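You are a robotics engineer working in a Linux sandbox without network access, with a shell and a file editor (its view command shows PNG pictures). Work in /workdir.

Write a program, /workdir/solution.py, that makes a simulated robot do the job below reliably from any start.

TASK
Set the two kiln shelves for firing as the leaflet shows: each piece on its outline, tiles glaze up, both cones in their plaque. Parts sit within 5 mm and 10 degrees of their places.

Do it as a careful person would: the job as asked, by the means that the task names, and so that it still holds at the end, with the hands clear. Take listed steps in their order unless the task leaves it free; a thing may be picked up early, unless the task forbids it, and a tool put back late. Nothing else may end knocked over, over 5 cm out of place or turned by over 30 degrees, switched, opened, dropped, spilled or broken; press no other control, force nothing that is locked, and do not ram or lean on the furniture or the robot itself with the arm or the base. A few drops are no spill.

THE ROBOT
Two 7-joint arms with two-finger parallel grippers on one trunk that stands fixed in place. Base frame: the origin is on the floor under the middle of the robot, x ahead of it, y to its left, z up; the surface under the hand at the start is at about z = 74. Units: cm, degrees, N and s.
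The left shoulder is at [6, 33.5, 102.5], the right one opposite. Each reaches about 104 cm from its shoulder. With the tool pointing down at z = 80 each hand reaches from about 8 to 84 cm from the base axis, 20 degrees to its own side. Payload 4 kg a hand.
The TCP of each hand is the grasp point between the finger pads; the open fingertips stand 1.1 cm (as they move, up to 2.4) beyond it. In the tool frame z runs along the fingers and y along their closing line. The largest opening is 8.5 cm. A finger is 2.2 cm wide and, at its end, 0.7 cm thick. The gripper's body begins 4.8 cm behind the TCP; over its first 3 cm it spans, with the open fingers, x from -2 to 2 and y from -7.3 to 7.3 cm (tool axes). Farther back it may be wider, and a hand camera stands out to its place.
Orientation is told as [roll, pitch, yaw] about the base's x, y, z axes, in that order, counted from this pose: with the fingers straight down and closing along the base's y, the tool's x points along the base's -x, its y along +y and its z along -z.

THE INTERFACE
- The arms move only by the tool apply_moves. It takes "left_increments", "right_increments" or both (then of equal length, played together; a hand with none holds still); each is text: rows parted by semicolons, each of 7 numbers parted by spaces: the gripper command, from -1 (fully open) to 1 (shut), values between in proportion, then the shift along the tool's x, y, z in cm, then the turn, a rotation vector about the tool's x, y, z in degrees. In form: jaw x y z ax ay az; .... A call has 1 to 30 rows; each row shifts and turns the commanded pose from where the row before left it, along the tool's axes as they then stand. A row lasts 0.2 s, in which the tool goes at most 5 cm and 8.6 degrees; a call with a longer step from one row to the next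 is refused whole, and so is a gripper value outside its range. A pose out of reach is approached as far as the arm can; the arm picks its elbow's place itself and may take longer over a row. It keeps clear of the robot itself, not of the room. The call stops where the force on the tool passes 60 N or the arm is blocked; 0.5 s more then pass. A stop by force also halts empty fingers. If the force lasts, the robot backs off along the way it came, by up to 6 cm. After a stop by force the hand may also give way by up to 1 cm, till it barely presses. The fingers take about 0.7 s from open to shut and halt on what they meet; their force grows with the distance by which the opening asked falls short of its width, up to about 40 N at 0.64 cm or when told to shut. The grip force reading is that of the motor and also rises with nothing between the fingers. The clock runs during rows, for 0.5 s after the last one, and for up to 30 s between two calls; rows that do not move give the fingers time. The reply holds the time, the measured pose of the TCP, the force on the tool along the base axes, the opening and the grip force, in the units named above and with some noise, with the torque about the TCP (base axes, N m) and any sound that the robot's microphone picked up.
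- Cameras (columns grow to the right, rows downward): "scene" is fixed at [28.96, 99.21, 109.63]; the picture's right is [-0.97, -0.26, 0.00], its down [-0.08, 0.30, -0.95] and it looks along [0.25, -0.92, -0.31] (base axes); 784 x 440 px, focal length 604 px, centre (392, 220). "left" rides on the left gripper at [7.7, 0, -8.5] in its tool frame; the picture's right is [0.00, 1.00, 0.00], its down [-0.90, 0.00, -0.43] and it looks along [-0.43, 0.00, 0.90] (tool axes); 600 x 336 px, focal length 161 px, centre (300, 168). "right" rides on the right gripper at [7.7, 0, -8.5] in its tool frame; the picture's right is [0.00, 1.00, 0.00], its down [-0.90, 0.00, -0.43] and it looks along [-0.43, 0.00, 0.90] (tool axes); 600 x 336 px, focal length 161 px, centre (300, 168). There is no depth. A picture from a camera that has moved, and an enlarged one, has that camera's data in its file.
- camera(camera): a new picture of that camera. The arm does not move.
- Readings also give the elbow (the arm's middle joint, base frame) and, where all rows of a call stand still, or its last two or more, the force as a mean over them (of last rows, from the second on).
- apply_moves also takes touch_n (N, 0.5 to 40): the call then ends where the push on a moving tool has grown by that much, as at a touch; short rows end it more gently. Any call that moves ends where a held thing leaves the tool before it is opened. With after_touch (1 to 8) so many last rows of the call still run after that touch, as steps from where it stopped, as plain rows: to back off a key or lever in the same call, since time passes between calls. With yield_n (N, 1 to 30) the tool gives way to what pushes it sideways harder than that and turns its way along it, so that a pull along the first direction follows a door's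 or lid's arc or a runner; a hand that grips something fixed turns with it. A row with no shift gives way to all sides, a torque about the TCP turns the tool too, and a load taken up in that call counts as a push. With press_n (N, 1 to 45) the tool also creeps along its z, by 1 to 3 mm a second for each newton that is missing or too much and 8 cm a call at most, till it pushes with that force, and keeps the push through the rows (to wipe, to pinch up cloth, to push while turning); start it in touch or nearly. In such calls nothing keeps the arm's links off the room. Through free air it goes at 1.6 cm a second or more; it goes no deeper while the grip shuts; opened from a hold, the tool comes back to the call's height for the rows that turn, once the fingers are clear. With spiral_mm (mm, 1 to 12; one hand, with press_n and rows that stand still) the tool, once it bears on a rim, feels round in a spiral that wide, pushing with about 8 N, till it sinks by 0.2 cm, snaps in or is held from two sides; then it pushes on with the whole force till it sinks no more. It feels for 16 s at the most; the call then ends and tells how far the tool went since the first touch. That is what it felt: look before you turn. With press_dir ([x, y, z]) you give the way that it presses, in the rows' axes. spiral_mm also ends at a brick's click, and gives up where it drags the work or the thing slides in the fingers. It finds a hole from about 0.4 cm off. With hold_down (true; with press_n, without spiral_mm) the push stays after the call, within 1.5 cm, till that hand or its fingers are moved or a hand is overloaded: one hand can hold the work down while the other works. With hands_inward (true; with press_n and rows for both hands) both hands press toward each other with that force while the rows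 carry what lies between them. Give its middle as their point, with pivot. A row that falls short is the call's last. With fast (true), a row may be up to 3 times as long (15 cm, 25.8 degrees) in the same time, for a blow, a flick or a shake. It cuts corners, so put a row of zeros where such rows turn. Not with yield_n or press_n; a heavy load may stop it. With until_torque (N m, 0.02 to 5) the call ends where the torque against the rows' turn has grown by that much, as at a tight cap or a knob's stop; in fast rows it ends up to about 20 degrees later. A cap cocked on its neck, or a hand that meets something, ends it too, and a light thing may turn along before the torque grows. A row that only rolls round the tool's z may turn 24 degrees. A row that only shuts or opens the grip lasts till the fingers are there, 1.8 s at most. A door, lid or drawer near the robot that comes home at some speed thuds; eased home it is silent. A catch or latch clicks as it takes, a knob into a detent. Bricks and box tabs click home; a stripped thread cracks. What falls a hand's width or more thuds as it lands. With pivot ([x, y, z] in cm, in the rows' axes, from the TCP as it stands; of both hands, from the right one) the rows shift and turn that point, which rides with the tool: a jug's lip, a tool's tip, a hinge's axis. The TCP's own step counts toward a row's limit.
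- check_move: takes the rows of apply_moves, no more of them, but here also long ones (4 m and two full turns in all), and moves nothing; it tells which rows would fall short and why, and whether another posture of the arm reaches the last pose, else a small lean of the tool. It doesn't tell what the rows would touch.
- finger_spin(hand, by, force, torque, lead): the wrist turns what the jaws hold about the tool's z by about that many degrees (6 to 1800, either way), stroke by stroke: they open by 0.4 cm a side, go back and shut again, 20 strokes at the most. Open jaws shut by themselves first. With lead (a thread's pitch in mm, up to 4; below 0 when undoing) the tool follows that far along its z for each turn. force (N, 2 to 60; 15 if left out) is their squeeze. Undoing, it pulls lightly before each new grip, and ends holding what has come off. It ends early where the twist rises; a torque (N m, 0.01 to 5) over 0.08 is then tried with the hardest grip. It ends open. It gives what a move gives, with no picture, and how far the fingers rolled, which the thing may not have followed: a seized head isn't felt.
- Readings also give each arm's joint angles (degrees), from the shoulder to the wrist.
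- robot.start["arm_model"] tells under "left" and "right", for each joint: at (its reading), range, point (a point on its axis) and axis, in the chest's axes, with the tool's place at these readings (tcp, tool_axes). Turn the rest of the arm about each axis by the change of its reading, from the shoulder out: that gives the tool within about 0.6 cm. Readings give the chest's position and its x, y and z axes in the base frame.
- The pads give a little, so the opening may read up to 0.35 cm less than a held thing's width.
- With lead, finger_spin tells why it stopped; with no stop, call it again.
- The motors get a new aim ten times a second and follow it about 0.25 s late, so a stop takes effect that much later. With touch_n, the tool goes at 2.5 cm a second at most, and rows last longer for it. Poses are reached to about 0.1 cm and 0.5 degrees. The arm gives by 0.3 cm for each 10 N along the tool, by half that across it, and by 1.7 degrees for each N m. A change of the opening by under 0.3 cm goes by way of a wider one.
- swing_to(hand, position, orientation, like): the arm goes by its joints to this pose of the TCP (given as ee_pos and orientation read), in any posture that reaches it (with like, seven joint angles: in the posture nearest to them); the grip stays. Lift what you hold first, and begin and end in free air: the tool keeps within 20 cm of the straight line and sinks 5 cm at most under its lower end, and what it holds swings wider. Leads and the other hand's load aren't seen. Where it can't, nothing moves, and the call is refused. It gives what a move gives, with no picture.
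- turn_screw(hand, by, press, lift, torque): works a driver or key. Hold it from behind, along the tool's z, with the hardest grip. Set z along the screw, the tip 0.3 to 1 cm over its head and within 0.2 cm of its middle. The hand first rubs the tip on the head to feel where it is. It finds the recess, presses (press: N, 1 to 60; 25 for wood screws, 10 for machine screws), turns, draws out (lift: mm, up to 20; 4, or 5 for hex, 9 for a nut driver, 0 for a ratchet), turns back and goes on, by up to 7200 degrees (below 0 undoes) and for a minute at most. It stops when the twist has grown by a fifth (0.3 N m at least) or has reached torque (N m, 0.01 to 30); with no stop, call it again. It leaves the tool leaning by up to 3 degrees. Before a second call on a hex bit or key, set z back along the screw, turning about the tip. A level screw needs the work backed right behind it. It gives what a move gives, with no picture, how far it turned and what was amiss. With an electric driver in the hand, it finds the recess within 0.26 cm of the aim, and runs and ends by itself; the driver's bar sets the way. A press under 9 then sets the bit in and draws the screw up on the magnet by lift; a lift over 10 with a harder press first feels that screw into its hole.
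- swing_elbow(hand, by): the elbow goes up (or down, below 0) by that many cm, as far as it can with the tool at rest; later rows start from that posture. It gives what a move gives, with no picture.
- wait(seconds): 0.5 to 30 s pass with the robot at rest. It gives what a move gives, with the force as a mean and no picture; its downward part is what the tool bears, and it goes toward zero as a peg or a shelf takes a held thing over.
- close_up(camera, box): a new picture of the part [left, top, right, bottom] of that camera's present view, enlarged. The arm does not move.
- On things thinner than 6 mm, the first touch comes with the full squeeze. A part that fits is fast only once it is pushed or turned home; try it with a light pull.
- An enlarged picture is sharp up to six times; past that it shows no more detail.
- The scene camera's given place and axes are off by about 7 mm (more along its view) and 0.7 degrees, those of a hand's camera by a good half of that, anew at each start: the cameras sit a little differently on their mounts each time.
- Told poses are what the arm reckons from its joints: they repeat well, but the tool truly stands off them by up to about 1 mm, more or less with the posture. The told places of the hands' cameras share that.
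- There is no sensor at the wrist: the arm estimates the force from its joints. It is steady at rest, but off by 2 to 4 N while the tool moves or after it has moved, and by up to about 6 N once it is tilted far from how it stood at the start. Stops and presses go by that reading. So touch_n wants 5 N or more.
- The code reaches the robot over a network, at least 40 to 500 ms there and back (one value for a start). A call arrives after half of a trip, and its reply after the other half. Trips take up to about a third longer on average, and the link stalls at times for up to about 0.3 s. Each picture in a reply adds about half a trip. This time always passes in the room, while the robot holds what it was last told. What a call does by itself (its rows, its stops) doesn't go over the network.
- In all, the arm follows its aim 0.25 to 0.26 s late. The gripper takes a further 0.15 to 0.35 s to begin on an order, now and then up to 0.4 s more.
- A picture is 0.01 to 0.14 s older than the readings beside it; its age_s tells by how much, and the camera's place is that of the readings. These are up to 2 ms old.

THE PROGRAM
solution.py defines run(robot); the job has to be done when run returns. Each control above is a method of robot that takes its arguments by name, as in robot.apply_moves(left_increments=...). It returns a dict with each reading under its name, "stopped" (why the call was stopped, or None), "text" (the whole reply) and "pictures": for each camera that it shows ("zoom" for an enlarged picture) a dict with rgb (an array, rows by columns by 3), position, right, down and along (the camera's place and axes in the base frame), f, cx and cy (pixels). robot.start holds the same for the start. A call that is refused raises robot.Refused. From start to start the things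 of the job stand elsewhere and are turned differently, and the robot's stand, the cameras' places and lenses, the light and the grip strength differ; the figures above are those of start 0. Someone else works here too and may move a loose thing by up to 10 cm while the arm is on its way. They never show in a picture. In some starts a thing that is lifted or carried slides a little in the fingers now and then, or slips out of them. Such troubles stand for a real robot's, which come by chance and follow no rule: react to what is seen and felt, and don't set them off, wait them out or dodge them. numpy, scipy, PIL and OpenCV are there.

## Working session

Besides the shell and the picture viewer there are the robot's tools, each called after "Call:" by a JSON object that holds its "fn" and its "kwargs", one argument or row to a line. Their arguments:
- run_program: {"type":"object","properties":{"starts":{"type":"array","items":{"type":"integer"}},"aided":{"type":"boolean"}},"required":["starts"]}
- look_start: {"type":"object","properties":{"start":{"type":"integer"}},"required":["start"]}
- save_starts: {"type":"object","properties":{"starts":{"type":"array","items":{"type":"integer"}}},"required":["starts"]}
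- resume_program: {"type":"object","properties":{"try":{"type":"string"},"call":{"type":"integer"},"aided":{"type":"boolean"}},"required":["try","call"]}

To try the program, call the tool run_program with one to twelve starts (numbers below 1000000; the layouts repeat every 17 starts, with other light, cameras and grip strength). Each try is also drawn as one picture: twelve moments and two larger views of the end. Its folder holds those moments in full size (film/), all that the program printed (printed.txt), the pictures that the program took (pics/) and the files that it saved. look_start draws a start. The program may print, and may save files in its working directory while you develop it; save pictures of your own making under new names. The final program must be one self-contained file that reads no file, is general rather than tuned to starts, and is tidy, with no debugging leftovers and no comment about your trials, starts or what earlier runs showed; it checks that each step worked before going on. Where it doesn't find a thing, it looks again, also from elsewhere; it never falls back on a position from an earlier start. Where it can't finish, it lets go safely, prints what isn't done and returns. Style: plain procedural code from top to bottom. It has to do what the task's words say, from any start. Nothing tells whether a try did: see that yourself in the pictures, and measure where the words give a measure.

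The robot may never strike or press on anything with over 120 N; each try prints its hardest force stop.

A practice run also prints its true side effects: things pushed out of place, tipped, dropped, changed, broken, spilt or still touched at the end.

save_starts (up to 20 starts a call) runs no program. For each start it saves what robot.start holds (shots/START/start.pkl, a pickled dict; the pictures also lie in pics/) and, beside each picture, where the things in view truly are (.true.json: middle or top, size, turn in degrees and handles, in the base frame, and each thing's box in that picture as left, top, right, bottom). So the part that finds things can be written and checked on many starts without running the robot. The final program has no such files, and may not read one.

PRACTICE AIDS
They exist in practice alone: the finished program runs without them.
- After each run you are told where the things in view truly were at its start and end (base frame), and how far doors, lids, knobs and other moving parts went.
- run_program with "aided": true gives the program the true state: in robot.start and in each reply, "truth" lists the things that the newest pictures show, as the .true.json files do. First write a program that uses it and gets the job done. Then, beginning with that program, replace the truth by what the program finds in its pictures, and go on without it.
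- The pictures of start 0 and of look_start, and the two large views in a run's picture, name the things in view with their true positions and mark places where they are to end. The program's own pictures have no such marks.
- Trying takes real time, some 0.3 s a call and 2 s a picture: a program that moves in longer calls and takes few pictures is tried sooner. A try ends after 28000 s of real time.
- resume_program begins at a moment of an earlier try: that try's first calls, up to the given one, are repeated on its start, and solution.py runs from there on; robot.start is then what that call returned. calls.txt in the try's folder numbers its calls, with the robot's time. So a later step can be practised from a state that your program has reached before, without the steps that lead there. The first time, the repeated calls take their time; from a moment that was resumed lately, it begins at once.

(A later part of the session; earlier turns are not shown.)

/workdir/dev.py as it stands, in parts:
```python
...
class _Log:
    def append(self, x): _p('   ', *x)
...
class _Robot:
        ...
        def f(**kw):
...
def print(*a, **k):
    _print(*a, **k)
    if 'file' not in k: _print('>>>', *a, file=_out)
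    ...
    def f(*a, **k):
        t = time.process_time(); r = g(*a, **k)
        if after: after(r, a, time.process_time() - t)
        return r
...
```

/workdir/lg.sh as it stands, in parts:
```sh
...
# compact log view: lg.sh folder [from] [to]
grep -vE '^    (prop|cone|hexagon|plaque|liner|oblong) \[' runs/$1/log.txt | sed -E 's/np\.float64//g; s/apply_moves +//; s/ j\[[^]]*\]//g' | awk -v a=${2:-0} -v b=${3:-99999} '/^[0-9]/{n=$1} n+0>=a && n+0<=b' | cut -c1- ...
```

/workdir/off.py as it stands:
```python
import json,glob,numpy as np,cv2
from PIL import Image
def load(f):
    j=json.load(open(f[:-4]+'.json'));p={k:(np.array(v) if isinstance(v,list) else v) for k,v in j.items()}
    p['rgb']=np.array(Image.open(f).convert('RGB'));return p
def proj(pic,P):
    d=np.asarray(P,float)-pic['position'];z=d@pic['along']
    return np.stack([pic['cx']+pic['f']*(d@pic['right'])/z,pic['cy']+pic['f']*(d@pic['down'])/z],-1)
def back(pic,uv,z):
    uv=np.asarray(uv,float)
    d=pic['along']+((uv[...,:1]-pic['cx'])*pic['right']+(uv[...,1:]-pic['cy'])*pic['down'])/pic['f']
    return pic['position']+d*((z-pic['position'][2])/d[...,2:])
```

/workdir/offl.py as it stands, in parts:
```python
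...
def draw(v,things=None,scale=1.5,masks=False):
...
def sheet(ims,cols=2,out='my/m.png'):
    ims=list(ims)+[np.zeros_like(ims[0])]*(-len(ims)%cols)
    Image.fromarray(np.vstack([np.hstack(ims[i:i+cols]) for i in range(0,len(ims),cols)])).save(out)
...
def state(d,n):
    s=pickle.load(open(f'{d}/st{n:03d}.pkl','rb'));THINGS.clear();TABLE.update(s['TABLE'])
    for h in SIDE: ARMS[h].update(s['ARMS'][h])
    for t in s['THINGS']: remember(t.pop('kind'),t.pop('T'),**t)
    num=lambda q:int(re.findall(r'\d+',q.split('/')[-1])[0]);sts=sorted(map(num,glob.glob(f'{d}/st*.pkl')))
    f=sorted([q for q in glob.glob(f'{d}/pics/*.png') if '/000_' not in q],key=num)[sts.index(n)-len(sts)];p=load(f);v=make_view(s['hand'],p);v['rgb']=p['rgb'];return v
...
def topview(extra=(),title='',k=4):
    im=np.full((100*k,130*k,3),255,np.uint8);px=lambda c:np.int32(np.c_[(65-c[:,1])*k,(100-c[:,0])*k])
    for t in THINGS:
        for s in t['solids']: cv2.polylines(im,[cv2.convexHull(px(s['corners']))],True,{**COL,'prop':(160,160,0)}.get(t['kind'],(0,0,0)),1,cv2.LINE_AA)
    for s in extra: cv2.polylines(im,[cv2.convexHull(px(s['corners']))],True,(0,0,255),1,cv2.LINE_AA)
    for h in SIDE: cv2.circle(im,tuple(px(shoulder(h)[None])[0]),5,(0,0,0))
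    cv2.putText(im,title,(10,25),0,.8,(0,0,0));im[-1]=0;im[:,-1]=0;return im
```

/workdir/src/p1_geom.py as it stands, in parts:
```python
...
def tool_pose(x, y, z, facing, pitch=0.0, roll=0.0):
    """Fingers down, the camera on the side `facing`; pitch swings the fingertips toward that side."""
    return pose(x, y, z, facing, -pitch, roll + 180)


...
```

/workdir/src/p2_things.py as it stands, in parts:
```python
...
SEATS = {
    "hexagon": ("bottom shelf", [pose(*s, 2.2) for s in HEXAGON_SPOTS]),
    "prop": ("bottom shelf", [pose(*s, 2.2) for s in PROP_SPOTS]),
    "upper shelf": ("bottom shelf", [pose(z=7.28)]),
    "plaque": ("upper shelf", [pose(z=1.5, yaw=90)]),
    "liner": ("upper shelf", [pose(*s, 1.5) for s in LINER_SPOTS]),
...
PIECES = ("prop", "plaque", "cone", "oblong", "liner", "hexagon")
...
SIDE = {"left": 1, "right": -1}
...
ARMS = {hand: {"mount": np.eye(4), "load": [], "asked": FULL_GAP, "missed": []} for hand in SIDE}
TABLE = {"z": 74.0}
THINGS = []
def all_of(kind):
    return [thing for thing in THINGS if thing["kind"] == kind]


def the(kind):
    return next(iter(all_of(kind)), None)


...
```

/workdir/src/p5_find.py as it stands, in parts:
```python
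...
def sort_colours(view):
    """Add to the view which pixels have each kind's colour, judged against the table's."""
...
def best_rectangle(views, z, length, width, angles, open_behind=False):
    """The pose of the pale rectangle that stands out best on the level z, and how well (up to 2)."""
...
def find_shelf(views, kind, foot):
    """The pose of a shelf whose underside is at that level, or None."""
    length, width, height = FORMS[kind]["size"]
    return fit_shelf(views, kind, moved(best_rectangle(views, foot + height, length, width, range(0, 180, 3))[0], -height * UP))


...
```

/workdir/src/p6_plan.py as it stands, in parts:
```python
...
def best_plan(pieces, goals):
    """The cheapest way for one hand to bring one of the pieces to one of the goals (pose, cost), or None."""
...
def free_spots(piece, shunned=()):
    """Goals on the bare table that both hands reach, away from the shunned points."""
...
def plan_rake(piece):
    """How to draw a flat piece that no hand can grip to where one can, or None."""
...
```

Call:
{"fn": "run_program", "kwargs": {
  "starts": [4,5,6,7,8,9,10,11,13]
}}

```text
start 4: the program ran to its end; ended at 83 s after 38 calls; force stops 0; side effects: none; picture: runs/017_start4/film.png
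truly, at the start (base frame, cm): bottom shelf middle [45.9, -15.1, 75.1], turned 127.0 degrees; upper shelf middle [62.6, 16.9, 78.2], turned -89.0 degrees; small hexagon middle [55.7, -42.3, 74.5], turned -113.0 degrees; small hexagon middle [62.1, -51.6, 74.5], turned 59.0 degrees; small hexagon middle [75.1, -47.7, 74.5], turned 34.0 degrees; small hexagon middle [44.4, -41.0, 74.5], turned 114.0 degrees; small hexagon middle [48.8, -53.7, 74.5], turned -8.0 degrees; small hexagon middle [97.1, -27.5, 74.5], turned -139.0 degrees; small hexagon middle [78.8, -31.1, 74.5], turned -4.0 degrees; small hexagon middle [74.3, -57.7, 74.5], turned -155.0 degrees; shelf prop middle [68.7, -30.2, 76.5], turned -145.0 degrees; shelf prop middle [79.4, -20.0, 76.5], turned -42.0 degrees; shelf prop middle [76.0, -1.8, 76.5], turned -159.0 degrees; shelf prop middle [67.1, -22.2, 76.5], turned 174.0 degrees; small oblong middle [68.8, -2.4, 74.5], turned -99.0 degrees; short liner middle [74.3, 13.7, 74.5], turned -67.0 degrees
truly, at the end (base frame, cm): bottom shelf middle [45.9, -15.1, 75.1], turned 127.0 degrees; upper shelf middle [62.6, 16.9, 78.2], turned -89.0 degrees; small hexagon middle [55.7, -42.3, 74.5], turned -113.0 degrees; small hexagon middle [62.1, -51.6, 74.5], turned 59.0 degrees; small hexagon middle [75.1, -47.7, 74.5], turned 34.0 degrees; small hexagon middle [44.4, -41.0, 74.5], turned 114.0 degrees; small hexagon middle [48.8, -53.7, 74.5], turned -8.0 degrees; small hexagon middle [97.1, -27.5, 74.5], turned -139.0 degrees; small hexagon middle [78.8, -31.1, 74.5], turned -4.0 degrees; small hexagon middle [74.3, -57.7, 74.5], turned -155.0 degrees; shelf prop middle [68.7, -30.2, 76.5], turned -145.0 degrees; shelf prop middle [79.4, -20.0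, 76.5], turned -42.0 degrees; shelf prop middle [76.0, -1.8, 76.5], turned -159.0 degrees; small oblong middle [68.8, -2.4, 74.5], turned -99.0 degrees; short liner middle [74.3, 13.7, 74.5], turned -67.0 degrees; witness cone middle [62.5, 38.2, 77.1], turned -141.0 degrees
True [('prop', 4), ('plaque', 0), ('cone', 2), ('oblong', 2), ('liner', 2), ('hexagon', 7)]

start 5: the program ran to its end; ended at 116 s after 56 calls; force stops 0; side effects: none; picture: runs/017_start5/film.png
truly, at the start (base frame, cm): bottom shelf middle [58.3, -20.0, 75.1], turned -90.0 degrees; upper shelf middle [55.5, 12.2, 78.2], turned -90.0 degrees; small hexagon middle [37.4, -26.0, 74.5], turned 104.0 degrees; small hexagon middle [50.0, -51.5, 74.5], turned -137.0 degrees; small hexagon middle [28.9, -47.4, 74.5], turned -103.0 degrees; small hexagon middle [78.0, -33.7, 74.5], turned -95.0 degrees; small hexagon middle [67.4, -61.5, 74.5], turned -172.0 degrees; small hexagon middle [41.0, -41.4, 74.5], turned -173.0 degrees; small hexagon middle [66.8, -41.4, 74.5], turned -164.0 degrees; small hexagon middle [92.5, -35.8, 74.5], turned 156.0 degrees; shelf prop middle [76.3, -12.8, 76.5], turned -108.0 degrees; shelf prop middle [54.9, -42.4, 76.5], turned -5.0 degrees; shelf prop middle [36.0, -4.8, 76.5], turned -141.0 degrees; shelf prop middle [66.7, -0.8, 76.5], turned 69.0 degrees; small oblong middle [72.0, 12.5, 74.5], turned -24.0 degrees; short liner middle [73.5, 26.1, 74.5], turned -87.0 degrees
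truly, at the end (base frame, cm): bottom shelf middle [58.3, -20.0, 75.1], turned -90.0 degrees; upper shelf middle [55.5, 12.2, 78.2], turned -90.0 degrees; small hexagon middle [37.4, -26.0, 74.5], turned 104.0 degrees; small hexagon middle [50.0, -51.5, 74.5], turned -137.0 degrees; small hexagon middle [28.9, -47.4, 74.5], turned -103.0 degrees; small hexagon middle [78.0, -33.7, 74.5], turned -95.0 degrees; small hexagon middle [41.0, -41.4, 74.5], turned -173.0 degrees; small hexagon middle [66.8, -41.4, 74.5], turned -164.0 degrees; small hexagon middle [92.5, -35.8, 74.5], turned 156.0 degrees; shelf prop middle [76.3, -12.8, 76.5], turned -108.0 degrees; shelf prop middle [54.9, -42.4, 76.5], turned -5.0 degrees; shelf prop middle [36.0, -4.8, 76.5], turned -141.0 degrees; shelf prop middle [66.7, -0.8, 76.5], turned 69.0 degrees; small oblong middle [72.0, 12.5, 74.5], turned -24.0 degrees; short liner middle [73.5, 26.1, 74.5], turned -87.0 degrees; witness cone middle [51.3, 30.6, 77.1], turned -105.0 degrees
True [('prop', 4), ('plaque', 1), ('cone', 2), ('oblong', 2), ('liner', 2), ('hexagon', 8)]

start 6: the program ran to its end; ended at 97 s after 56 calls; force stops 0; side effects: none; picture: runs/017_start6/film.png
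truly, at the start (base frame, cm): bottom shelf middle [58.3, -20.0, 75.1], turned -90.0 degrees; upper shelf middle [56.0, 19.8, 78.2], turned -87.0 degrees; small hexagon middle [39.0, -26.3, 74.5], turned -37.0 degrees; small hexagon middle [64.9, -41.0, 74.5], turned -105.0 degrees; small hexagon middle [39.6, -36.7, 74.5], turned 49.0 degrees; small hexagon middle [53.9, -55.1, 74.5], turned -46.0 degrees; small hexagon middle [39.0, -47.2, 74.5], turned -124.0 degrees; small hexagon middle [79.8, -46.0, 74.5], turned 93.0 degrees; small hexagon middle [88.4, -33.8, 74.5], turned -172.0 degrees; small hexagon middle [74.7, -27.1, 74.5], turned 55.0 degrees; shelf prop middle [70.0, -51.4, 76.5], turned -179.0 degrees; shelf prop middle [74.4, -5.6, 76.5], turned 64.0 degrees; shelf prop middle [54.0, 1.3, 76.5], turned 175.0 degrees; shelf prop middle [71.8, 0.4, 76.5], turned -91.0 degrees; small oblong middle [72.0, 21.1, 74.5], turned 8.0 degrees; short liner middle [74.2, 8.7, 74.5], turned -80.0 degrees
truly, at the end (base frame, cm): bottom shelf middle [58.3, -20.0, 75.1], turned -90.0 degrees; upper shelf middle [56.0, 19.8, 78.2], turned -87.0 degrees; small hexagon middle [39.0, -26.3, 74.5], turned -37.0 degrees; small hexagon middle [64.9, -41.0, 74.5], turned -105.0 degrees; small hexagon middle [39.6, -36.7, 74.5], turned 49.0 degrees; small hexagon middle [53.9, -55.1, 74.5], turned -46.0 degrees; small hexagon middle [39.0, -47.2, 74.5], turned -124.0 degrees; small hexagon middle [79.8, -46.0, 74.5], turned 93.0 degrees; small hexagon middle [88.4, -33.8, 74.5], turned -172.0 degrees; small hexagon middle [74.7, -27.1, 74.5], turned 55.0 degrees; shelf prop middle [70.0, -51.4, 76.5], turned -179.0 degrees; shelf prop middle [74.4, -5.6, 76.5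], turned 64.0 degrees; shelf prop middle [54.0, 1.3, 76.5], turned 175.0 degrees; shelf prop middle [71.8, 0.4, 76.5], turned -91.0 degrees; small oblong middle [72.0, 21.1, 74.5], turned 8.0 degrees; short liner middle [74.2, 8.7, 74.5], turned -80.0 degrees
True [('prop', 4), ('plaque', 1), ('cone', 2), ('oblong', 2), ('liner', 2), ('hexagon', 8)]

start 7: the program ran to its end; ended at 66 s after 37 calls; force stops 0; side effects: none; picture: runs/017_start7/film.png
truly, at the start (base frame, cm): bottom shelf middle [46.4, -23.7, 75.1], turned -8.0 degrees; upper shelf middle [57.4, 10.9, 78.2], turned -87.0 degrees; small hexagon middle [41.9, -46.4, 74.5], turned 129.0 degrees; small hexagon middle [54.7, -42.0, 74.5], turned -27.0 degrees; small hexagon middle [86.2, -43.9, 74.5], turned -51.0 degrees; small hexagon middle [66.2, -54.3, 74.5], turned 45.0 degrees; small hexagon middle [50.6, -66.5, 74.5], turned -22.0 degrees; small hexagon middle [83.6, -54.9, 74.5], turned 160.0 degrees; small hexagon middle [75.1, -42.4, 74.5], turned 163.0 degrees; small hexagon middle [56.3, -56.5, 74.5], turned 80.0 degrees; shelf prop middle [66.5, -23.2, 76.5], turned -147.0 degrees; shelf prop middle [74.8, -10.3, 76.5], turned 168.0 degrees; shelf prop middle [66.2, -40.9, 76.5], turned -56.0 degrees; shelf prop middle [45.0, -5.6, 76.5], turned -55.0 degrees; small oblong middle [61.0, -2.5, 74.5], turned -6.0 degrees; short liner middle [84.8, 20.9, 74.5], turned 34.0 degrees
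truly, at the end (base frame, cm): bottom shelf middle [46.4, -23.7, 75.1], turned -8.0 degrees; upper shelf middle [57.4, 10.9, 78.2], turned -87.0 degrees; small hexagon middle [41.9, -46.4, 74.5], turned 129.0 degrees; small hexagon middle [54.7, -42.0, 74.5], turned -27.0 degrees; small hexagon middle [86.2, -43.9, 74.5], turned -51.0 degrees; small hexagon middle [50.6, -66.5, 74.5], turned -22.0 degrees; small hexagon middle [83.6, -54.9, 74.5], turned 160.0 degrees; small hexagon middle [75.1, -42.4, 74.5], turned 163.0 degrees; shelf prop middle [66.5, -23.2, 76.5], turned -147.0 degrees; shelf prop middle [74.8, -10.3, 76.5], turned 168.0 degrees; shelf prop middle [66.2, -40.9, 76.5], turned -56.0 degrees; shelf prop middle [45.0, -5.6, 76.5], turned -55.0 degrees; small oblong middle [61.0, -2.5, 74.5], turned -6.0 degrees; short liner middle [84.8, 20.9, 74.5], turned 34.0 degrees; witness cone middle [72.7, 10.5, 77.1], turned -159.0 degrees; small oblong middle [68.9, 20.2, 74.5], turned -77.0 degrees
True [('prop', 4), ('plaque', 1), ('cone', 2), ('oblong', 1), ('liner', 2), ('hexagon', 8)]

start 8: the program ran to its end; ended at 125 s after 55 calls; force stops 0; side effects: none; picture: runs/017_start8/film.png
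truly, at the start (base frame, cm): bottom shelf middle [60.0, -15.3, 75.1], turned -90.0 degrees; upper shelf middle [56.6, 17.2, 78.2], turned -96.0 degrees; small hexagon middle [81.1, -45.8, 74.5], turned -44.0 degrees; small hexagon middle [39.9, -16.0, 74.5], turned 63.0 degrees; small hexagon middle [55.7, -54.3, 74.5], turned -111.0 degrees; small hexagon middle [38.4, -25.0, 74.5], turned 107.0 degrees; small hexagon middle [53.6, -44.7, 74.5], turned 65.0 degrees; small hexagon middle [33.8, -40.3, 74.5], turned 137.0 degrees; small hexagon middle [79.8, -34.3, 74.5], turned -40.0 degrees; small hexagon middle [75.3, -24.0, 74.5], turned -93.0 degrees; shelf prop middle [74.8, -15.2, 76.5], turned -60.0 degrees; shelf prop middle [84.3, -26.6, 76.5], turned 160.0 degrees; shelf prop middle [69.1, 29.2, 76.5], turned -57.0 degrees; shelf prop middle [70.8, 7.8, 76.5], turned -74.0 degrees; small oblong middle [66.8, 16.5, 74.5], turned -82.0 degrees; short liner middle [89.6, 30.0, 74.5], turned -85.0 degrees
truly, at the end (base frame, cm): bottom shelf middle [60.0, -15.3, 75.1], turned -90.0 degrees; upper shelf middle [56.6, 17.2, 78.2], turned -96.0 degrees; small hexagon middle [81.1, -45.8, 74.5], turned -44.0 degrees; small hexagon middle [39.9, -16.0, 74.5], turned 63.0 degrees; small hexagon middle [55.7, -54.3, 74.5], turned -111.0 degrees; small hexagon middle [38.4, -25.0, 74.5], turned 107.0 degrees; small hexagon middle [53.6, -44.7, 74.5], turned 65.0 degrees; small hexagon middle [33.8, -40.3, 74.5], turned 137.0 degrees; small hexagon middle [79.8, -34.3, 74.5], turned -40.0 degrees; small hexagon middle [75.3, -24.0, 74.5], turned -93.0 degrees; shelf prop middle [74.8, -15.2, 76.5], turned -60.0 degrees; shelf prop middle [84.3, -26.6, 76.5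], turned 160.0 degrees; shelf prop middle [69.1, 29.2, 76.5], turned -57.0 degrees; shelf prop middle [70.8, 7.8, 76.5], turned -74.0 degrees; small oblong middle [66.8, 16.5, 74.5], turned -82.0 degrees; short liner middle [89.6, 30.0, 74.5], turned -85.0 degrees
True [('prop', 4), ('plaque', 1), ('cone', 2), ('oblong', 1), ('liner', 2), ('hexagon', 8)]

start 9: the program ran to its end; ended at 70 s after 38 calls; force stops 0; side effects: none; picture: runs/017_start9/film.png
truly, at the start (base frame, cm): bottom shelf middle [56.7, -8.7, 75.1], turned -89.0 degrees; upper shelf middle [53.8, 25.8, 78.2], turned -97.0 degrees; small hexagon middle [54.3, -29.3, 74.5], turned -42.0 degrees; small hexagon middle [44.7, -33.0, 74.5], turned -1.0 degrees; small hexagon middle [65.1, -29.8, 74.5], turned -146.0 degrees; small hexagon middle [37.0, -15.7, 74.5], turned 173.0 degrees; small hexagon middle [53.3, -43.5, 74.5], turned 101.0 degrees; small hexagon middle [64.4, -48.3, 74.5], turned -73.0 degrees; small hexagon middle [90.5, -24.1, 74.5], turned -32.0 degrees; small hexagon middle [75.0, -26.5, 74.5], turned -132.0 degrees; shelf prop middle [74.0, -38.8, 76.5], turned -174.0 degrees; shelf prop middle [71.5, -0.9, 76.5], turned 142.0 degrees; shelf prop middle [75.4, 5.4, 76.5], turned 94.0 degrees; shelf prop middle [68.5, 14.3, 76.5], turned 35.0 degrees; small oblong middle [36.3, 24.4, 74.5], turned -9.0 degrees; short liner middle [71.5, 25.8, 74.5], turned 71.0 degrees
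truly, at the end (base frame, cm): bottom shelf middle [56.7, -8.7, 75.1], turned -89.0 degrees; upper shelf middle [53.8, 25.8, 78.2], turned -97.0 degrees; small hexagon middle [54.3, -29.3, 74.5], turned -42.0 degrees; small hexagon middle [44.7, -33.0, 74.5], turned -1.0 degrees; small hexagon middle [65.1, -29.8, 74.5], turned -146.0 degrees; small hexagon middle [37.0, -15.7, 74.5], turned 173.0 degrees; small hexagon middle [53.3, -43.5, 74.5], turned 101.0 degrees; small hexagon middle [90.5, -24.1, 74.5], turned -32.0 degrees; small hexagon middle [75.0, -26.5, 74.5], turned -132.0 degrees; shelf prop middle [71.5, -0.9, 76.5], turned 142.0 degrees; shelf prop middle [75.4, 5.4, 76.5], turned 94.0 degrees; shelf prop middle [68.5, 14.3, 76.5], turned 35.0 degrees; small oblong middle [36.3, 24.4, 74.5], turned -9.0 degrees; short liner middle [71.5, 25.8, 74.5], turned 71.0 degrees; witness cone middle [64.1, 45.0, 77.1], turned 49.0 degrees; small oblong middle [40.6, 46.5, 74.5], turned -162.0 degrees
True [('prop', 4), ('plaque', 1), ('cone', 2), ('oblong', 2), ('liner', 2), ('hexagon', 8)]

start 10: the program ran to its end; ended at 70 s after 37 calls; force stops 0; side effects: none; picture: runs/017_start10/film.png
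truly, at the start (base frame, cm): bottom shelf middle [48.0, -12.5, 75.1], turned 172.0 degrees; upper shelf middle [60.0, 28.9, 78.2], turned -91.0 degrees; small hexagon middle [75.2, -30.4, 74.5], turned 87.0 degrees; small hexagon middle [39.2, -43.1, 74.5], turned -122.0 degrees; small hexagon middle [58.9, -37.4, 74.5], turned -70.0 degrees; small hexagon middle [40.0, -32.6, 74.5], turned 126.0 degrees; small hexagon middle [83.3, -39.1, 74.5], turned 70.0 degrees; small hexagon middle [63.5, -50.5, 74.5], turned -128.0 degrees; small hexagon middle [48.1, -41.5, 74.5], turned -95.0 degrees; small hexagon middle [72.3, -7.3, 74.5], turned -102.0 degrees; shelf prop middle [81.9, -21.4, 76.5], turned -77.0 degrees; shelf prop middle [68.3, -22.3, 76.5], turned -39.0 degrees; shelf prop middle [49.0, 10.8, 76.5], turned 8.0 degrees; shelf prop middle [75.6, 29.9, 76.5], turned -90.0 degrees; small oblong middle [68.8, 12.8, 74.5], turned -113.0 degrees; short liner middle [76.3, 20.5, 74.5], turned -87.0 degrees
truly, at the end (base frame, cm): bottom shelf middle [48.0, -12.5, 75.1], turned 172.0 degrees; upper shelf middle [60.0, 28.9, 78.2], turned -91.0 degrees; small hexagon middle [75.2, -30.4, 74.5], turned 87.0 degrees; small hexagon middle [39.2, -43.1, 74.5], turned -122.0 degrees; small hexagon middle [58.9, -37.4, 74.5], turned -70.0 degrees; small hexagon middle [40.0, -32.6, 74.5], turned 126.0 degrees; small hexagon middle [83.3, -39.1, 74.5], turned 70.0 degrees; small hexagon middle [63.5, -50.5, 74.5], turned -128.0 degrees; small hexagon middle [48.1, -41.5, 74.5], turned -95.0 degrees; small hexagon middle [72.3, -7.3, 74.5], turned -102.0 degrees; shelf prop middle [81.9, -21.4, 76.5], turned -77.0 degrees; shelf prop middle [68.3, -22.3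, 76.5], turned -39.0 degrees; shelf prop middle [49.0, 10.8, 76.5], turned 8.0 degrees; shelf prop middle [75.6, 29.9, 76.5], turned -90.0 degrees; small oblong middle [68.8, 12.8, 74.5], turned -113.0 degrees; short liner middle [76.3, 20.5, 74.5], turned -87.0 degrees
True [('prop', 4), ('plaque', 1), ('cone', 2), ('oblong', 2), ('liner', 2), ('hexagon', 8)]

start 11: the program ran to its end; ended at 80 s after 37 calls; force stops 0; side effects: none; picture: runs/017_start11/film.png
truly, at the start (base frame, cm): bottom shelf middle [58.3, -15.0, 75.1], turned -90.0 degrees; upper shelf middle [55.6, 23.8, 78.2], turned -89.0 degrees; small hexagon middle [68.1, -52.1, 74.5], turned -2.0 degrees; small hexagon middle [53.6, -37.5, 74.5], turned -18.0 degrees; small hexagon middle [82.0, -30.7, 74.5], turned -4.0 degrees; small hexagon middle [46.5, -50.7, 74.5], turned 41.0 degrees; small hexagon middle [41.0, -35.7, 74.5], turned -114.0 degrees; small hexagon middle [56.0, -56.4, 74.5], turned -128.0 degrees; small hexagon middle [68.0, -42.5, 74.5], turned -65.0 degrees; small hexagon middle [91.6, -34.9, 74.5], turned 10.0 degrees; shelf prop middle [43.6, -2.0, 76.5], turned -1.0 degrees; shelf prop middle [75.5, -21.2, 76.5], turned 148.0 degrees; shelf prop middle [78.0, 24.7, 76.5], turned 165.0 degrees; shelf prop middle [53.4, 3.7, 76.5], turned 154.0 degrees; small oblong middle [67.5, 17.3, 74.5], turned 165.0 degrees; short liner middle [69.6, 7.0, 74.5], turned 16.0 degrees
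truly, at the end (base frame, cm): bottom shelf middle [58.3, -15.0, 75.1], turned -90.0 degrees; upper shelf middle [55.6, 23.8, 78.2], turned -89.0 degrees; small hexagon middle [68.1, -52.1, 74.5], turned -2.0 degrees; small hexagon middle [53.6, -37.5, 74.5], turned -18.0 degrees; small hexagon middle [82.0, -30.7, 74.5], turned -4.0 degrees; small hexagon middle [41.0, -35.7, 74.5], turned -114.0 degrees; small hexagon middle [56.0, -56.4, 74.5], turned -128.0 degrees; small hexagon middle [68.0, -42.5, 74.5], turned -65.0 degrees; small hexagon middle [91.6, -34.9, 74.5], turned 10.0 degrees; shelf prop middle [43.6, -2.0, 76.5], turned -1.0 degrees; shelf prop middle [75.5, -21.2, 76.5], turned 148.0 degrees; shelf prop middle [78.0, 24.7, 76.5], turned 165.0 degrees; shelf prop middle [53.4, 3.7, 76.5], turned 154.0 degrees; small oblong middle [67.5, 17.3, 74.5], turned 165.0 degrees; short liner middle [69.6, 7.0, 74.5], turned 16.0 degrees; witness cone middle [60.6, 45.5, 77.1], turned -49.0 degrees
True [('prop', 4), ('plaque', 1), ('cone', 2), ('oblong', 1), ('liner', 2), ('hexagon', 8)]

start 13: the program ran to its end; ended at 106 s after 56 calls; force stops 0; side effects: none; picture: runs/017_start13/film.png
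truly, at the start (base frame, cm): bottom shelf middle [58.3, -5.0, 75.1], turned -90.0 degrees; upper shelf middle [55.2, 31.9, 78.2], turned -88.0 degrees; small hexagon middle [35.8, -7.9, 74.5], turned 44.0 degrees; small hexagon middle [61.3, -24.3, 74.5], turned 0.0 degrees; small hexagon middle [75.7, -37.6, 74.5], turned -39.0 degrees; small hexagon middle [45.4, -31.8, 74.5], turned 150.0 degrees; small hexagon middle [69.7, -26.2, 74.5], turned -114.0 degrees; small hexagon middle [84.6, -21.0, 74.5], turned 89.0 degrees; small hexagon middle [51.2, -44.2, 74.5], turned -37.0 degrees; small hexagon middle [75.5, -17.2, 74.5], turned -80.0 degrees; shelf prop middle [76.8, -4.1, 76.5], turned 106.0 degrees; shelf prop middle [75.9, 3.3, 76.5], turned -85.0 degrees; shelf prop middle [74.9, 41.6, 76.5], turned 142.0 degrees; shelf prop middle [56.8, 14.4, 76.5], turned 102.0 degrees; small oblong middle [40.4, 22.6, 74.5], turned -110.0 degrees; short liner middle [87.5, 38.8, 74.5], turned 124.0 degrees
truly, at the end (base frame, cm): bottom shelf middle [58.3, -5.0, 75.1], turned -90.0 degrees; upper shelf middle [55.2, 31.9, 78.2], turned -88.0 degrees; small hexagon middle [35.8, -7.9, 74.5], turned 44.0 degrees; small hexagon middle [61.3, -24.3, 74.5], turned 0.0 degrees; small hexagon middle [45.4, -31.8, 74.5], turned 150.0 degrees; small hexagon middle [69.7, -26.2, 74.5], turned -114.0 degrees; small hexagon middle [84.6, -21.0, 74.5], turned 89.0 degrees; small hexagon middle [51.2, -44.2, 74.5], turned -37.0 degrees; small hexagon middle [75.5, -17.2, 74.5], turned -80.0 degrees; shelf prop middle [76.8, -4.1, 76.5], turned 106.0 degrees; shelf prop middle [75.9, 3.3, 76.5], turned -85.0 degrees; shelf prop middle [74.9, 41.6, 76.5], turned 142.0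 degrees; shelf prop middle [56.8, 14.4, 76.5], turned 102.0 degrees; small oblong middle [40.4, 22.6, 74.5], turned -110.0 degrees; short liner middle [87.5, 38.8, 74.5], turned 124.0 degrees; witness cone middle [39.4, 36.3, 77.1], turned 81.0 degrees
True [('prop', 3), ('plaque', 0), ('cone', 2), ('oblong', 2), ('liner', 2), ('hexagon', 8)]
```

```bash
cd /workdir && for s in 4 5 6 7 8 9 10 11 13; do echo $s; grep -E '^    mount' runs/017_start$s/log.txt | sed -E 's/np\.float64//g; s/[()]//g' | cut -c1-170; done
```

```text
4
    mount [ 0.   -0.25  0.21  0.65 -0.22 -0.21 -0.13  0.41 -0.2   0.46] [0.02, 1.0, 0.01, 1.0, 0.01, 0.99, 0.03, 1.0]
    mount [ 0.17  0.2   0.17 -0.17  0.38  0.31 -0.12  0.49 -0.13 -0.15] [0.02, 1.0, 0.01, 1.0, 0.02, 1.0, 0.02, 1.0]
5
    mount [-0.18 -0.28 -0.21  0.18 -0.3  -0.12 -0.28  0.58  0.04 -0.22] [0.0, 1.0, 0.0, 1.0, 0.0, 1.0, 0.01, 1.0]
    mount [ 0.54  0.34  0.08  0.    0.18 -0.12 -0.34  0.58 -0.12  0.2 ] [0.04, 1.0, 0.02, 1.0, 0.02, 1.0, 0.05, 1.0]
6
    mount [-0.19 -0.02 -0.16  0.59  0.2   0.11  0.1  -0.36 -0.05 -0.02] [0.0, 1.0, 0.0, 1.0, 0.0, 1.0, 0.01, 1.0]
    mount [ 0.14  0.34 -0.06 -0.1  -0.41  0.09 -0.3  -0.44  0.01 -0.25] [0.01, 1.0, 0.01, 1.0, 0.0, 1.0, 0.01, 1.0]
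7
    mount [ 0.17 -0.16  0.76 -0.29  0.42  0.07 -0.38  0.06  0.13 -0.16] [0.01, 1.0, 0.01, 1.0, 0.01, 1.0, 0.02, 1.0]
    mount [-0.04 -0.27  0.22 -0.12 -0.63  0.01 -0.04 -0.33 -0.17 -0.21] [0.02, 1.0, 0.01, 1.0, 0.01, 1.0, 0.02, 1.0]
8
    mount [ 0.14  0.07  0.37 -0.2   0.12 -0.06 -0.31  0.2  -0.02 -0.04] [0.01, 1.0, 0.01, 1.0, 0.01, 1.0, 0.01, 1.0]
    mount [ 0.17  0.22  0.38 -0.28  0.53  0.23 -0.32  0.16 -0.05  0.02] [0.01, 1.0, 0.01, 1.0, 0.0, 1.0, 0.01, 1.0]
9
    mount [-0.02  0.02 -0.26  0.2  -0.29 -0.14  0.01 -0.08  0.05  0.18] [0.01, 1.0, 0.01, 1.0, 0.01, 1.0, 0.02, 1.0]
    mount [-0.16  0.23 -0.21 -0.22 -0.03 -0.32 -0.04 -0.12  0.03  0.23] [0.0, 1.0, 0.0, 1.0, 0.0, 1.0, 0.0, 1.0]
10
    mount [ 0.01 -0.35 -0.94  0.17  0.07 -0.08  0.13  0.66 -0.11  0.38] [0.01, 0.99, 0.0, 1.0, 0.01, 1.0, 0.01, 0.97]
    mount [ 0.11  0.33 -0.26 -0.14  0.06 -0.33  0.24  0.1  -0.09  0.32] [0.01, 1.0, 0.01, 1.0, 0.01, 1.0, 0.01, 1.0]
11
    mount [-0.08 -0.08 -0.02  0.33  0.57 -0.33 -0.05 -0.17 -0.13  0.6 ] [0.01, 1.0, 0.01, 1.0, 0.01, 1.0, 0.01, 1.0]
    mount [-0.07 -0.29  0.12 -0.19 -0.11  0.2   0.09 -0.09 -0.1  -0.14] [0.02, 1.0, 0.01, 1.0, 0.01, 1.0, 0.01, 1.0]
13
    mount [-0.24 -0.27 -0.39  0.45  0.43 -0.02  0.22 -0.54  0.02  0.21] [0.01, 1.0, 0.0, 1.0, 0.01, 1.0, 0.01, 1.0]
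    mount [ 0.15 -0.07  0.44  0.18 -0.05  0.18 -0.13  0.07 -0.02 -0.18] [0.01, 1.0, 0.01, 1.0, 0.01, 1.0, 0.01, 1.0]
```

Call:
{"fn": "run_program", "kwargs": {
  "starts": [2,14,15,16]
}}

```text
start 2: the program ran to its end; ended at 77 s after 38 calls; force stops 0; side effects: none; picture: runs/018_start2/film.png
truly, at the start (base frame, cm): bottom shelf middle [51.4, -5.8, 75.1], turned 2.0 degrees; upper shelf middle [51.0, 33.6, 78.2], turned -83.0 degrees; small hexagon middle [51.7, -27.2, 74.5], turned 0.0 degrees; small hexagon middle [61.2, -44.5, 74.5], turned -150.0 degrees; small hexagon middle [41.6, -25.5, 74.5], turned -4.0 degrees; small hexagon middle [49.1, -38.9, 74.5], turned -39.0 degrees; small hexagon middle [85.3, -37.4, 74.5], turned 17.0 degrees; small hexagon middle [63.1, -28.4, 74.5], turned -97.0 degrees; small hexagon middle [86.4, -15.4, 74.5], turned -98.0 degrees; small hexagon middle [76.5, -25.6, 74.5], turned -87.0 degrees; shelf prop middle [71.8, 2.3, 76.5], turned -114.0 degrees; shelf prop middle [61.8, 11.8, 76.5], turned 133.0 degrees; shelf prop middle [71.5, -13.8, 76.5], turned 158.0 degrees; shelf prop middle [42.8, 12.5, 76.5], turned 125.0 degrees; small oblong middle [67.0, 22.7, 74.5], turned 126.0 degrees; short liner middle [76.3, 28.6, 74.5], turned -89.0 degrees
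truly, at the end (base frame, cm): bottom shelf middle [51.4, -5.8, 75.1], turned 2.0 degrees; upper shelf middle [51.0, 33.6, 78.2], turned -83.0 degrees; small hexagon middle [51.7, -27.2, 74.5], turned 0.0 degrees; small hexagon middle [61.2, -44.5, 74.5], turned -150.0 degrees; small hexagon middle [41.6, -25.5, 74.5], turned -4.0 degrees; small hexagon middle [49.1, -38.9, 74.5], turned -39.0 degrees; small hexagon middle [85.3, -37.4, 74.5], turned 17.0 degrees; small hexagon middle [63.1, -28.4, 74.5], turned -97.0 degrees; small hexagon middle [86.4, -15.4, 74.5], turned -98.0 degrees; small hexagon middle [76.5, -25.6, 74.5], turned -87.0 degrees; shelf prop middle [71.8, 2.3, 76.5], turned -114.0 degrees; shelf prop middle [61.8, 11.8, 76.5], turned 133.0 degrees; shelf prop middle [71.5, -13.8, 76.5], turned 158.0 degrees; shelf prop middle [42.8, 12.5, 76.5], turned 125.0 degrees; small oblong middle [67.0, 22.7, 74.5], turned 126.0 degrees; short liner middle [76.3, 28.6, 74.5], turned -89.0 degrees
True [('prop', 4), ('plaque', 1), ('cone', 1), ('oblong', 2), ('liner', 2), ('hexagon', 8)]

start 14: the program ran to its end; ended at 120 s after 56 calls; force stops 0; side effects: none; picture: runs/018_start14/film.png
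truly, at the start (base frame, cm): bottom shelf middle [57.3, -16.6, 75.1], turned -91.0 degrees; upper shelf middle [58.8, 23.8, 78.2], turned -87.0 degrees; small hexagon middle [38.7, -22.7, 74.5], turned -68.0 degrees; small hexagon middle [32.6, -33.3, 74.5], turned 57.0 degrees; small hexagon middle [88.1, -30.8, 74.5], turned 95.0 degrees; small hexagon middle [45.7, -42.8, 74.5], turned -9.0 degrees; small hexagon middle [52.8, -54.9, 74.5], turned -173.0 degrees; small hexagon middle [78.6, -46.7, 74.5], turned -74.0 degrees; small hexagon middle [75.2, -29.2, 74.5], turned -108.0 degrees; small hexagon middle [56.6, -36.8, 74.5], turned -13.0 degrees; shelf prop middle [67.5, -43.8, 76.5], turned 4.0 degrees; shelf prop middle [39.6, -6.7, 76.5], turned 15.0 degrees; shelf prop middle [75.3, -19.7, 76.5], turned -3.0 degrees; shelf prop middle [72.7, -5.3, 76.5], turned 134.0 degrees; small oblong middle [64.5, 5.6, 74.5], turned -96.0 degrees; short liner middle [72.7, 18.6, 74.5], turned -97.0 degrees
truly, at the end (base frame, cm): bottom shelf middle [57.3, -16.6, 75.1], turned -91.0 degrees; upper shelf middle [58.8, 23.8, 78.2], turned -87.0 degrees; small hexagon middle [38.7, -22.7, 74.5], turned -68.0 degrees; small hexagon middle [32.6, -33.3, 74.5], turned 57.0 degrees; small hexagon middle [88.1, -30.8, 74.5], turned 95.0 degrees; small hexagon middle [45.7, -42.8, 74.5], turned -9.0 degrees; small hexagon middle [52.8, -54.9, 74.5], turned -173.0 degrees; small hexagon middle [78.6, -46.7, 74.5], turned -74.0 degrees; small hexagon middle [75.2, -29.2, 74.5], turned -108.0 degrees; small hexagon middle [56.6, -36.8, 74.5], turned -13.0 degrees; shelf prop middle [67.5, -43.8, 76.5], turned 4.0 degrees; shelf prop middle [39.6, -6.7, 76.5], turned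 15.0 degrees; shelf prop middle [75.3, -19.7, 76.5], turned -3.0 degrees; shelf prop middle [72.7, -5.3, 76.5], turned 134.0 degrees; small oblong middle [64.5, 5.6, 74.5], turned -96.0 degrees; short liner middle [72.7, 18.6, 74.5], turned -97.0 degrees
True [('prop', 4), ('plaque', 1), ('cone', 2), ('oblong', 2), ('liner', 2), ('hexagon', 8)]

start 15: the program ran to its end; ended at 117 s after 56 calls; force stops 0; side effects: none; picture: runs/018_start15/film.png
truly, at the start (base frame, cm): bottom shelf middle [58.3, -25.0, 75.1], turned -90.0 degrees; upper shelf middle [51.7, 13.5, 78.2], turned -75.0 degrees; small hexagon middle [36.7, -26.5, 74.5], turned -44.0 degrees; small hexagon middle [59.9, -54.9, 74.5], turned -75.0 degrees; small hexagon middle [60.4, -46.2, 74.5], turned -73.0 degrees; small hexagon middle [44.4, -64.3, 74.5], turned 164.0 degrees; small hexagon middle [36.2, -40.8, 74.5], turned 57.0 degrees; small hexagon middle [50.4, -48.4, 74.5], turned -166.0 degrees; small hexagon middle [73.6, -42.0, 74.5], turned -86.0 degrees; small hexagon middle [89.4, -43.0, 74.5], turned -61.0 degrees; shelf prop middle [35.5, -13.2, 76.5], turned -108.0 degrees; shelf prop middle [60.1, -5.6, 76.5], turned -125.0 degrees; shelf prop middle [73.3, -10.2, 76.5], turned -109.0 degrees; shelf prop middle [73.2, 28.5, 76.5], turned 54.0 degrees; small oblong middle [68.7, 3.4, 74.5], turned 31.0 degrees; short liner middle [70.5, 15.8, 74.5], turned -136.0 degrees
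truly, at the end (base frame, cm): bottom shelf middle [58.3, -25.0, 75.1], turned -90.0 degrees; upper shelf middle [51.7, 13.5, 78.2], turned -75.0 degrees; small hexagon middle [36.7, -26.5, 74.5], turned -44.0 degrees; small hexagon middle [59.9, -54.9, 74.5], turned -75.0 degrees; small hexagon middle [60.4, -46.2, 74.5], turned -73.0 degrees; small hexagon middle [44.4, -64.3, 74.5], turned 164.0 degrees; small hexagon middle [36.2, -40.8, 74.5], turned 57.0 degrees; small hexagon middle [50.4, -48.4, 74.5], turned -166.0 degrees; small hexagon middle [73.6, -42.0, 74.5], turned -86.0 degrees; small hexagon middle [89.4, -43.0, 74.5], turned -61.0 degrees; shelf prop middle [35.5, -13.2, 76.5], turned -108.0 degrees; shelf prop middle [60.1, -5.6, 76.5], turned -125.0 degrees; shelf prop middle [73.3, -10.2, 76.5], turned -109.0 degrees; shelf prop middle [73.2, 28.5, 76.5], turned 54.0 degrees; small oblong middle [68.7, 3.4, 74.5], turned 31.0 degrees; short liner middle [70.5, 15.8, 74.5], turned -136.0 degrees
True [('prop', 4), ('plaque', 1), ('cone', 2), ('oblong', 2), ('liner', 2), ('hexagon', 8)]

start 16: the program ran to its end; ended at 75 s after 38 calls; force stops 0; side effects: none; picture: runs/018_start16/film.png
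truly, at the start (base frame, cm): bottom shelf middle [46.7, -20.9, 75.1], turned 131.0 degrees; upper shelf middle [53.9, 9.2, 78.2], turned -88.0 degrees; small hexagon middle [51.0, -47.2, 74.5], turned -77.0 degrees; small hexagon middle [39.6, -50.9, 74.5], turned 28.0 degrees; small hexagon middle [69.6, -45.6, 74.5], turned -54.0 degrees; small hexagon middle [47.1, -59.6, 74.5], turned -94.0 degrees; small hexagon middle [58.1, -58.6, 74.5], turned -115.0 degrees; small hexagon middle [70.9, -55.4, 74.5], turned -88.0 degrees; small hexagon middle [74.8, -35.8, 74.5], turned -56.0 degrees; small hexagon middle [82.0, -48.5, 74.5], turned 38.0 degrees; shelf prop middle [85.8, -39.9, 76.5], turned -17.0 degrees; shelf prop middle [74.6, -8.7, 76.5], turned 21.0 degrees; shelf prop middle [74.0, -20.6, 76.5], turned -147.0 degrees; shelf prop middle [67.7, 5.0, 76.5], turned 149.0 degrees; small oblong middle [30.2, 20.5, 74.5], turned 1.0 degrees; short liner middle [77.5, 21.4, 74.5], turned -155.0 degrees
truly, at the end (base frame, cm): bottom shelf middle [46.7, -20.9, 75.1], turned 131.0 degrees; upper shelf middle [53.9, 9.2, 78.2], turned -88.0 degrees; small hexagon middle [51.0, -47.2, 74.5], turned -77.0 degrees; small hexagon middle [39.6, -50.9, 74.5], turned 28.0 degrees; small hexagon middle [69.6, -45.6, 74.5], turned -54.0 degrees; small hexagon middle [47.1, -59.6, 74.5], turned -94.0 degrees; small hexagon middle [58.1, -58.6, 74.5], turned -115.0 degrees; small hexagon middle [70.9, -55.4, 74.5], turned -88.0 degrees; small hexagon middle [74.8, -35.8, 74.5], turned -56.0 degrees; small hexagon middle [82.0, -48.5, 74.5], turned 38.0 degrees; shelf prop middle [85.8, -39.9, 76.5], turned -17.0 degrees; shelf prop middle [74.6, -8.7, 76.5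], turned 21.0 degrees; shelf prop middle [74.0, -20.6, 76.5], turned -147.0 degrees; shelf prop middle [67.7, 5.0, 76.5], turned 149.0 degrees; small oblong middle [30.2, 20.5, 74.5], turned 1.0 degrees; short liner middle [77.5, 21.4, 74.5], turned -155.0 degrees
True [('prop', 4), ('plaque', 1), ('cone', 2), ('oblong', 2), ('liner', 2), ('hexagon', 8)]
```

```bash
cd /workdir && cat > t11.py <<'E'
from offl import *
D={s:f'runs/017_start{s}' for s in (4,5,6,7,8,9,10,11,13)};D.update({s:f'runs/018_start{s}' for s in (2,14,15,16)});D.update({s:f'runs/016_start{s}' for s in (1,3,12)});D[0]='runs/013_start0'
def layout(s):
    d=D[s];sts=sorted(int(f[-7:-4]) for f in glob.glob(d+'/st???.pkl'))
    n=sts[-1] if s not in (0,1,3,12) else [k for k in sts if k>37][0]
    v=state(d,n)
    for h,a in ARMS.items(): a['aim']=a['at']=tool_pose(34,58*SIDE[h],98,0);a['missed']=[];a['load']=[];a.setdefault('joints',[0]*7)
    return v
if __name__=='__main__':
    ims=[]
    for s in range(17):
        layout(s);ims.append(topview(title=str(s),k=3)[:250])
        out=[]
        for p in [t for t in THINGS if t['kind'] in PIECES]:
            pl=best_plan([p],free_spots(p))
            if not pl: 
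                r=plan_rake(p);out.append((p['kind'],p['T'][:2,3].round().tolist(),'rake' if r else 'NONE'))
        print(s,the('leaflet')['T'][:2,3].round(1),{k:len(all_of(k))-len(SEATS[k][1]) for k in PIECES if len(all_of(k))!=len(SEATS[k][1])},out)
    sheet(ims,4)
E
python3 t11.py
cat > t8.py <<'E'
from offl import *
for s in (5,6,8,13):
    d=f'runs/017_start{s}';sts=sorted(int(f[-7:-4]) for f in glob.glob(d+'/st???.pkl'))[:8]
    vs=[]
    for n in sts: v=state(d,n);vs.append(sort_colours(v))
    T,sc=best_rectangle(vs, TABLE["z"] + 0.5, 2, 42, range(-12, 13, 3), open_behind=True)
    print(s,T[:2,3],round(sc,2),[find_shelf(vs,k,z) is not None for k,z in (('bottom shelf',74),('upper shelf',77.5))])
E
python3 t8.py
```

```text
0 [80.   2.5] {} [('liner', [81.0, 37.0], 'rake')]
1 [80.  0.] {} [('prop', [86.0, -27.0], 'NONE')]
2 [79.5 13.5] {'cone': -1} []
3 [78.5 -3.1] {} [('liner', [89.0, 22.0], 'NONE')]
4 [83.5  0. ] {'plaque': -1, 'hexagon': -1} [('liner', [93.0, 30.0], 'NONE'), ('liner', [74.0, 14.0], 'rake')]
5 [80.  -4.5] {} []
6 [80.  -5.5] {} []
7 [80.5 -8.5] {'oblong': -1} [('oblong', [69.0, 20.0], 'rake')]
8 [80.5  0.5] {'oblong': -1} [('liner', [90.0, 30.0], 'rake')]
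9 [80.  5.] {} []
10 [79.5  5. ] {} []
11 [79.5  0. ] {'oblong': -1} [('plaque', [65.0, 34.0], 'NONE')]
12 [79.5 -4.5] {} [('oblong', [85.0, 26.0], 'rake'), ('prop', [90.0, -32.0], 'NONE')]
13 [79.5 10. ] {'prop': -1, 'plaque': -1} [('liner', [87.0, 39.0], 'NONE')]
14 [80.  3.] {} []
15 [78.5 -8.5] {} []
16 [79.5 -8. ] {} [('oblong', [66.0, 14.0], 'rake')]
5 [81.  -2.5] 0.75 [True, True]
6 [80.5 -5. ] 1.08 [True, True]
8 [94.  3.] 0.6 [True, True]
13 [80.5 11. ] 0.97 [True, True]
```

View /workdir/my/m.png

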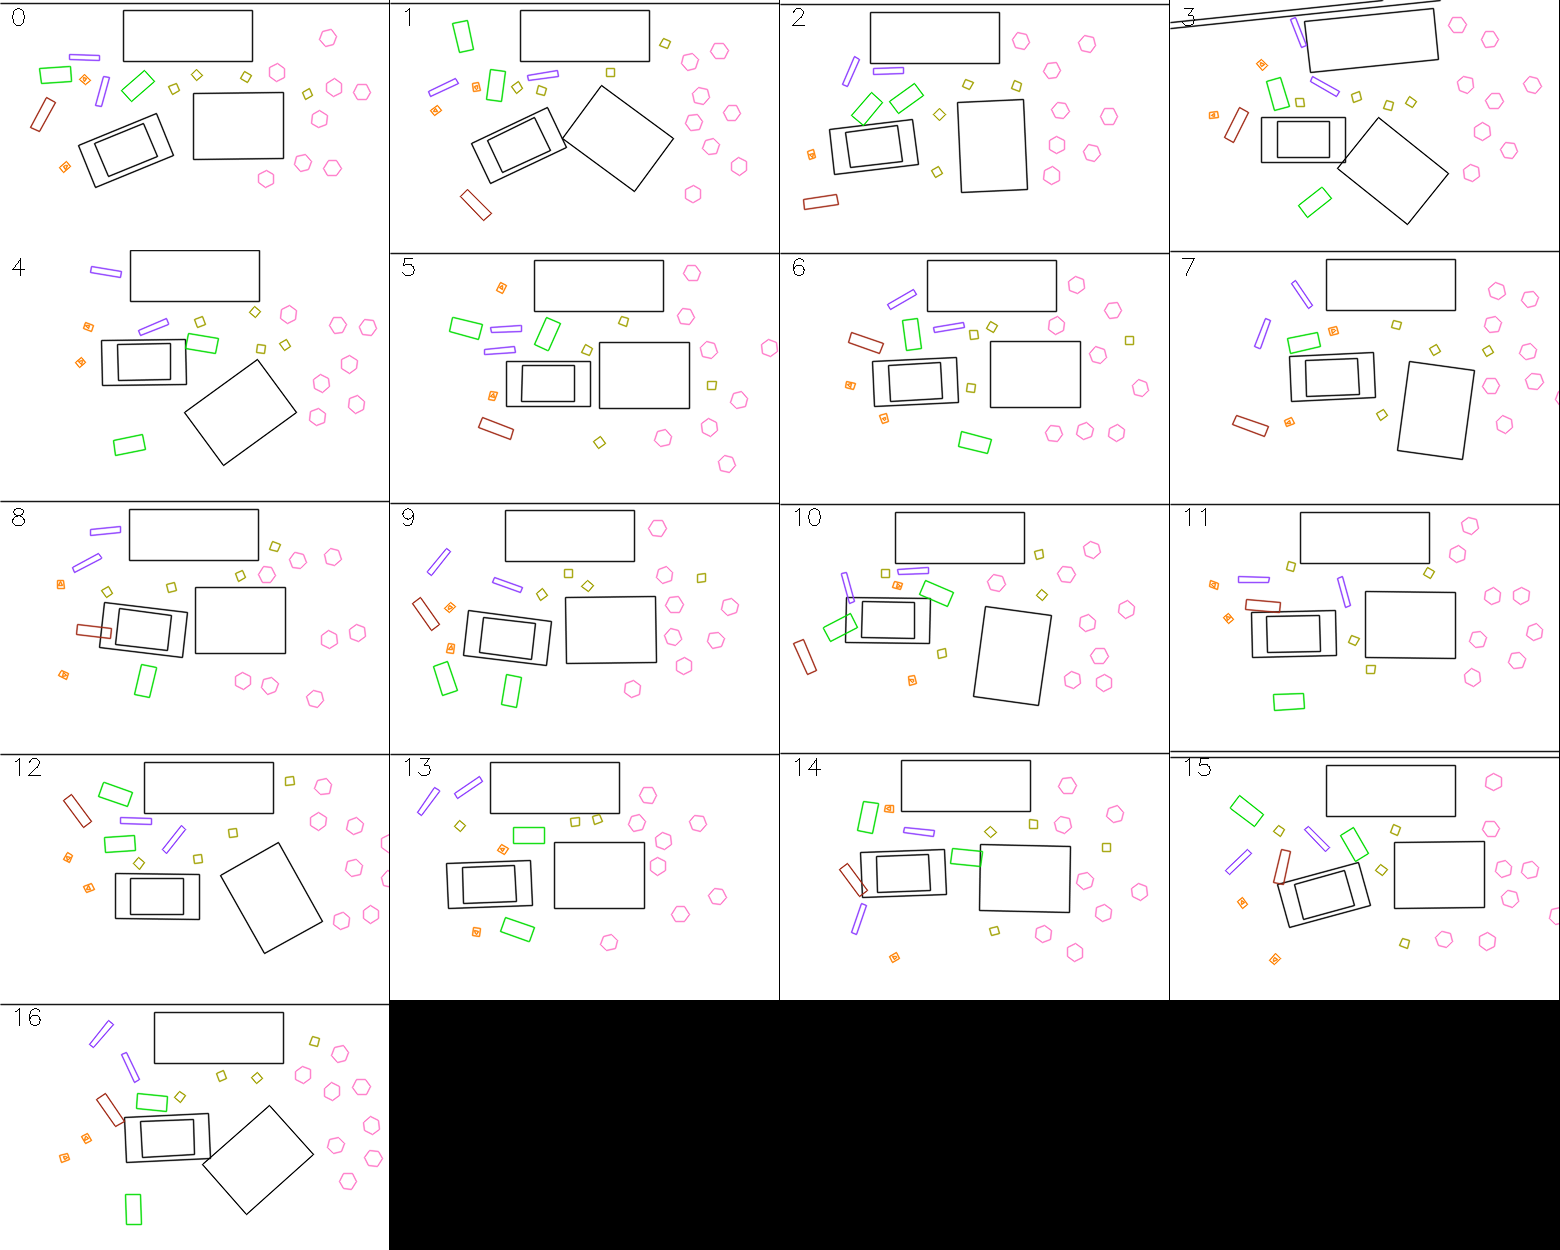

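```bash
cd /workdir && cat > t8.py <<'E'
from t11 import *
ims=[]
for s in (4,3):
    layout(s);mounts={h:a['mount'] for h,a in ARMS.items()};d=D[s]
    sts=sorted(int(f[-7:-4]) for f in glob.glob(d+'/st???.pkl'))
    for k in (1,2,6):
        v=state(d,sts[k]);ims.append(draw(v,[],1.1))
sheet(ims,3)
E
python3 t8.py
```

```text
(no output)
```

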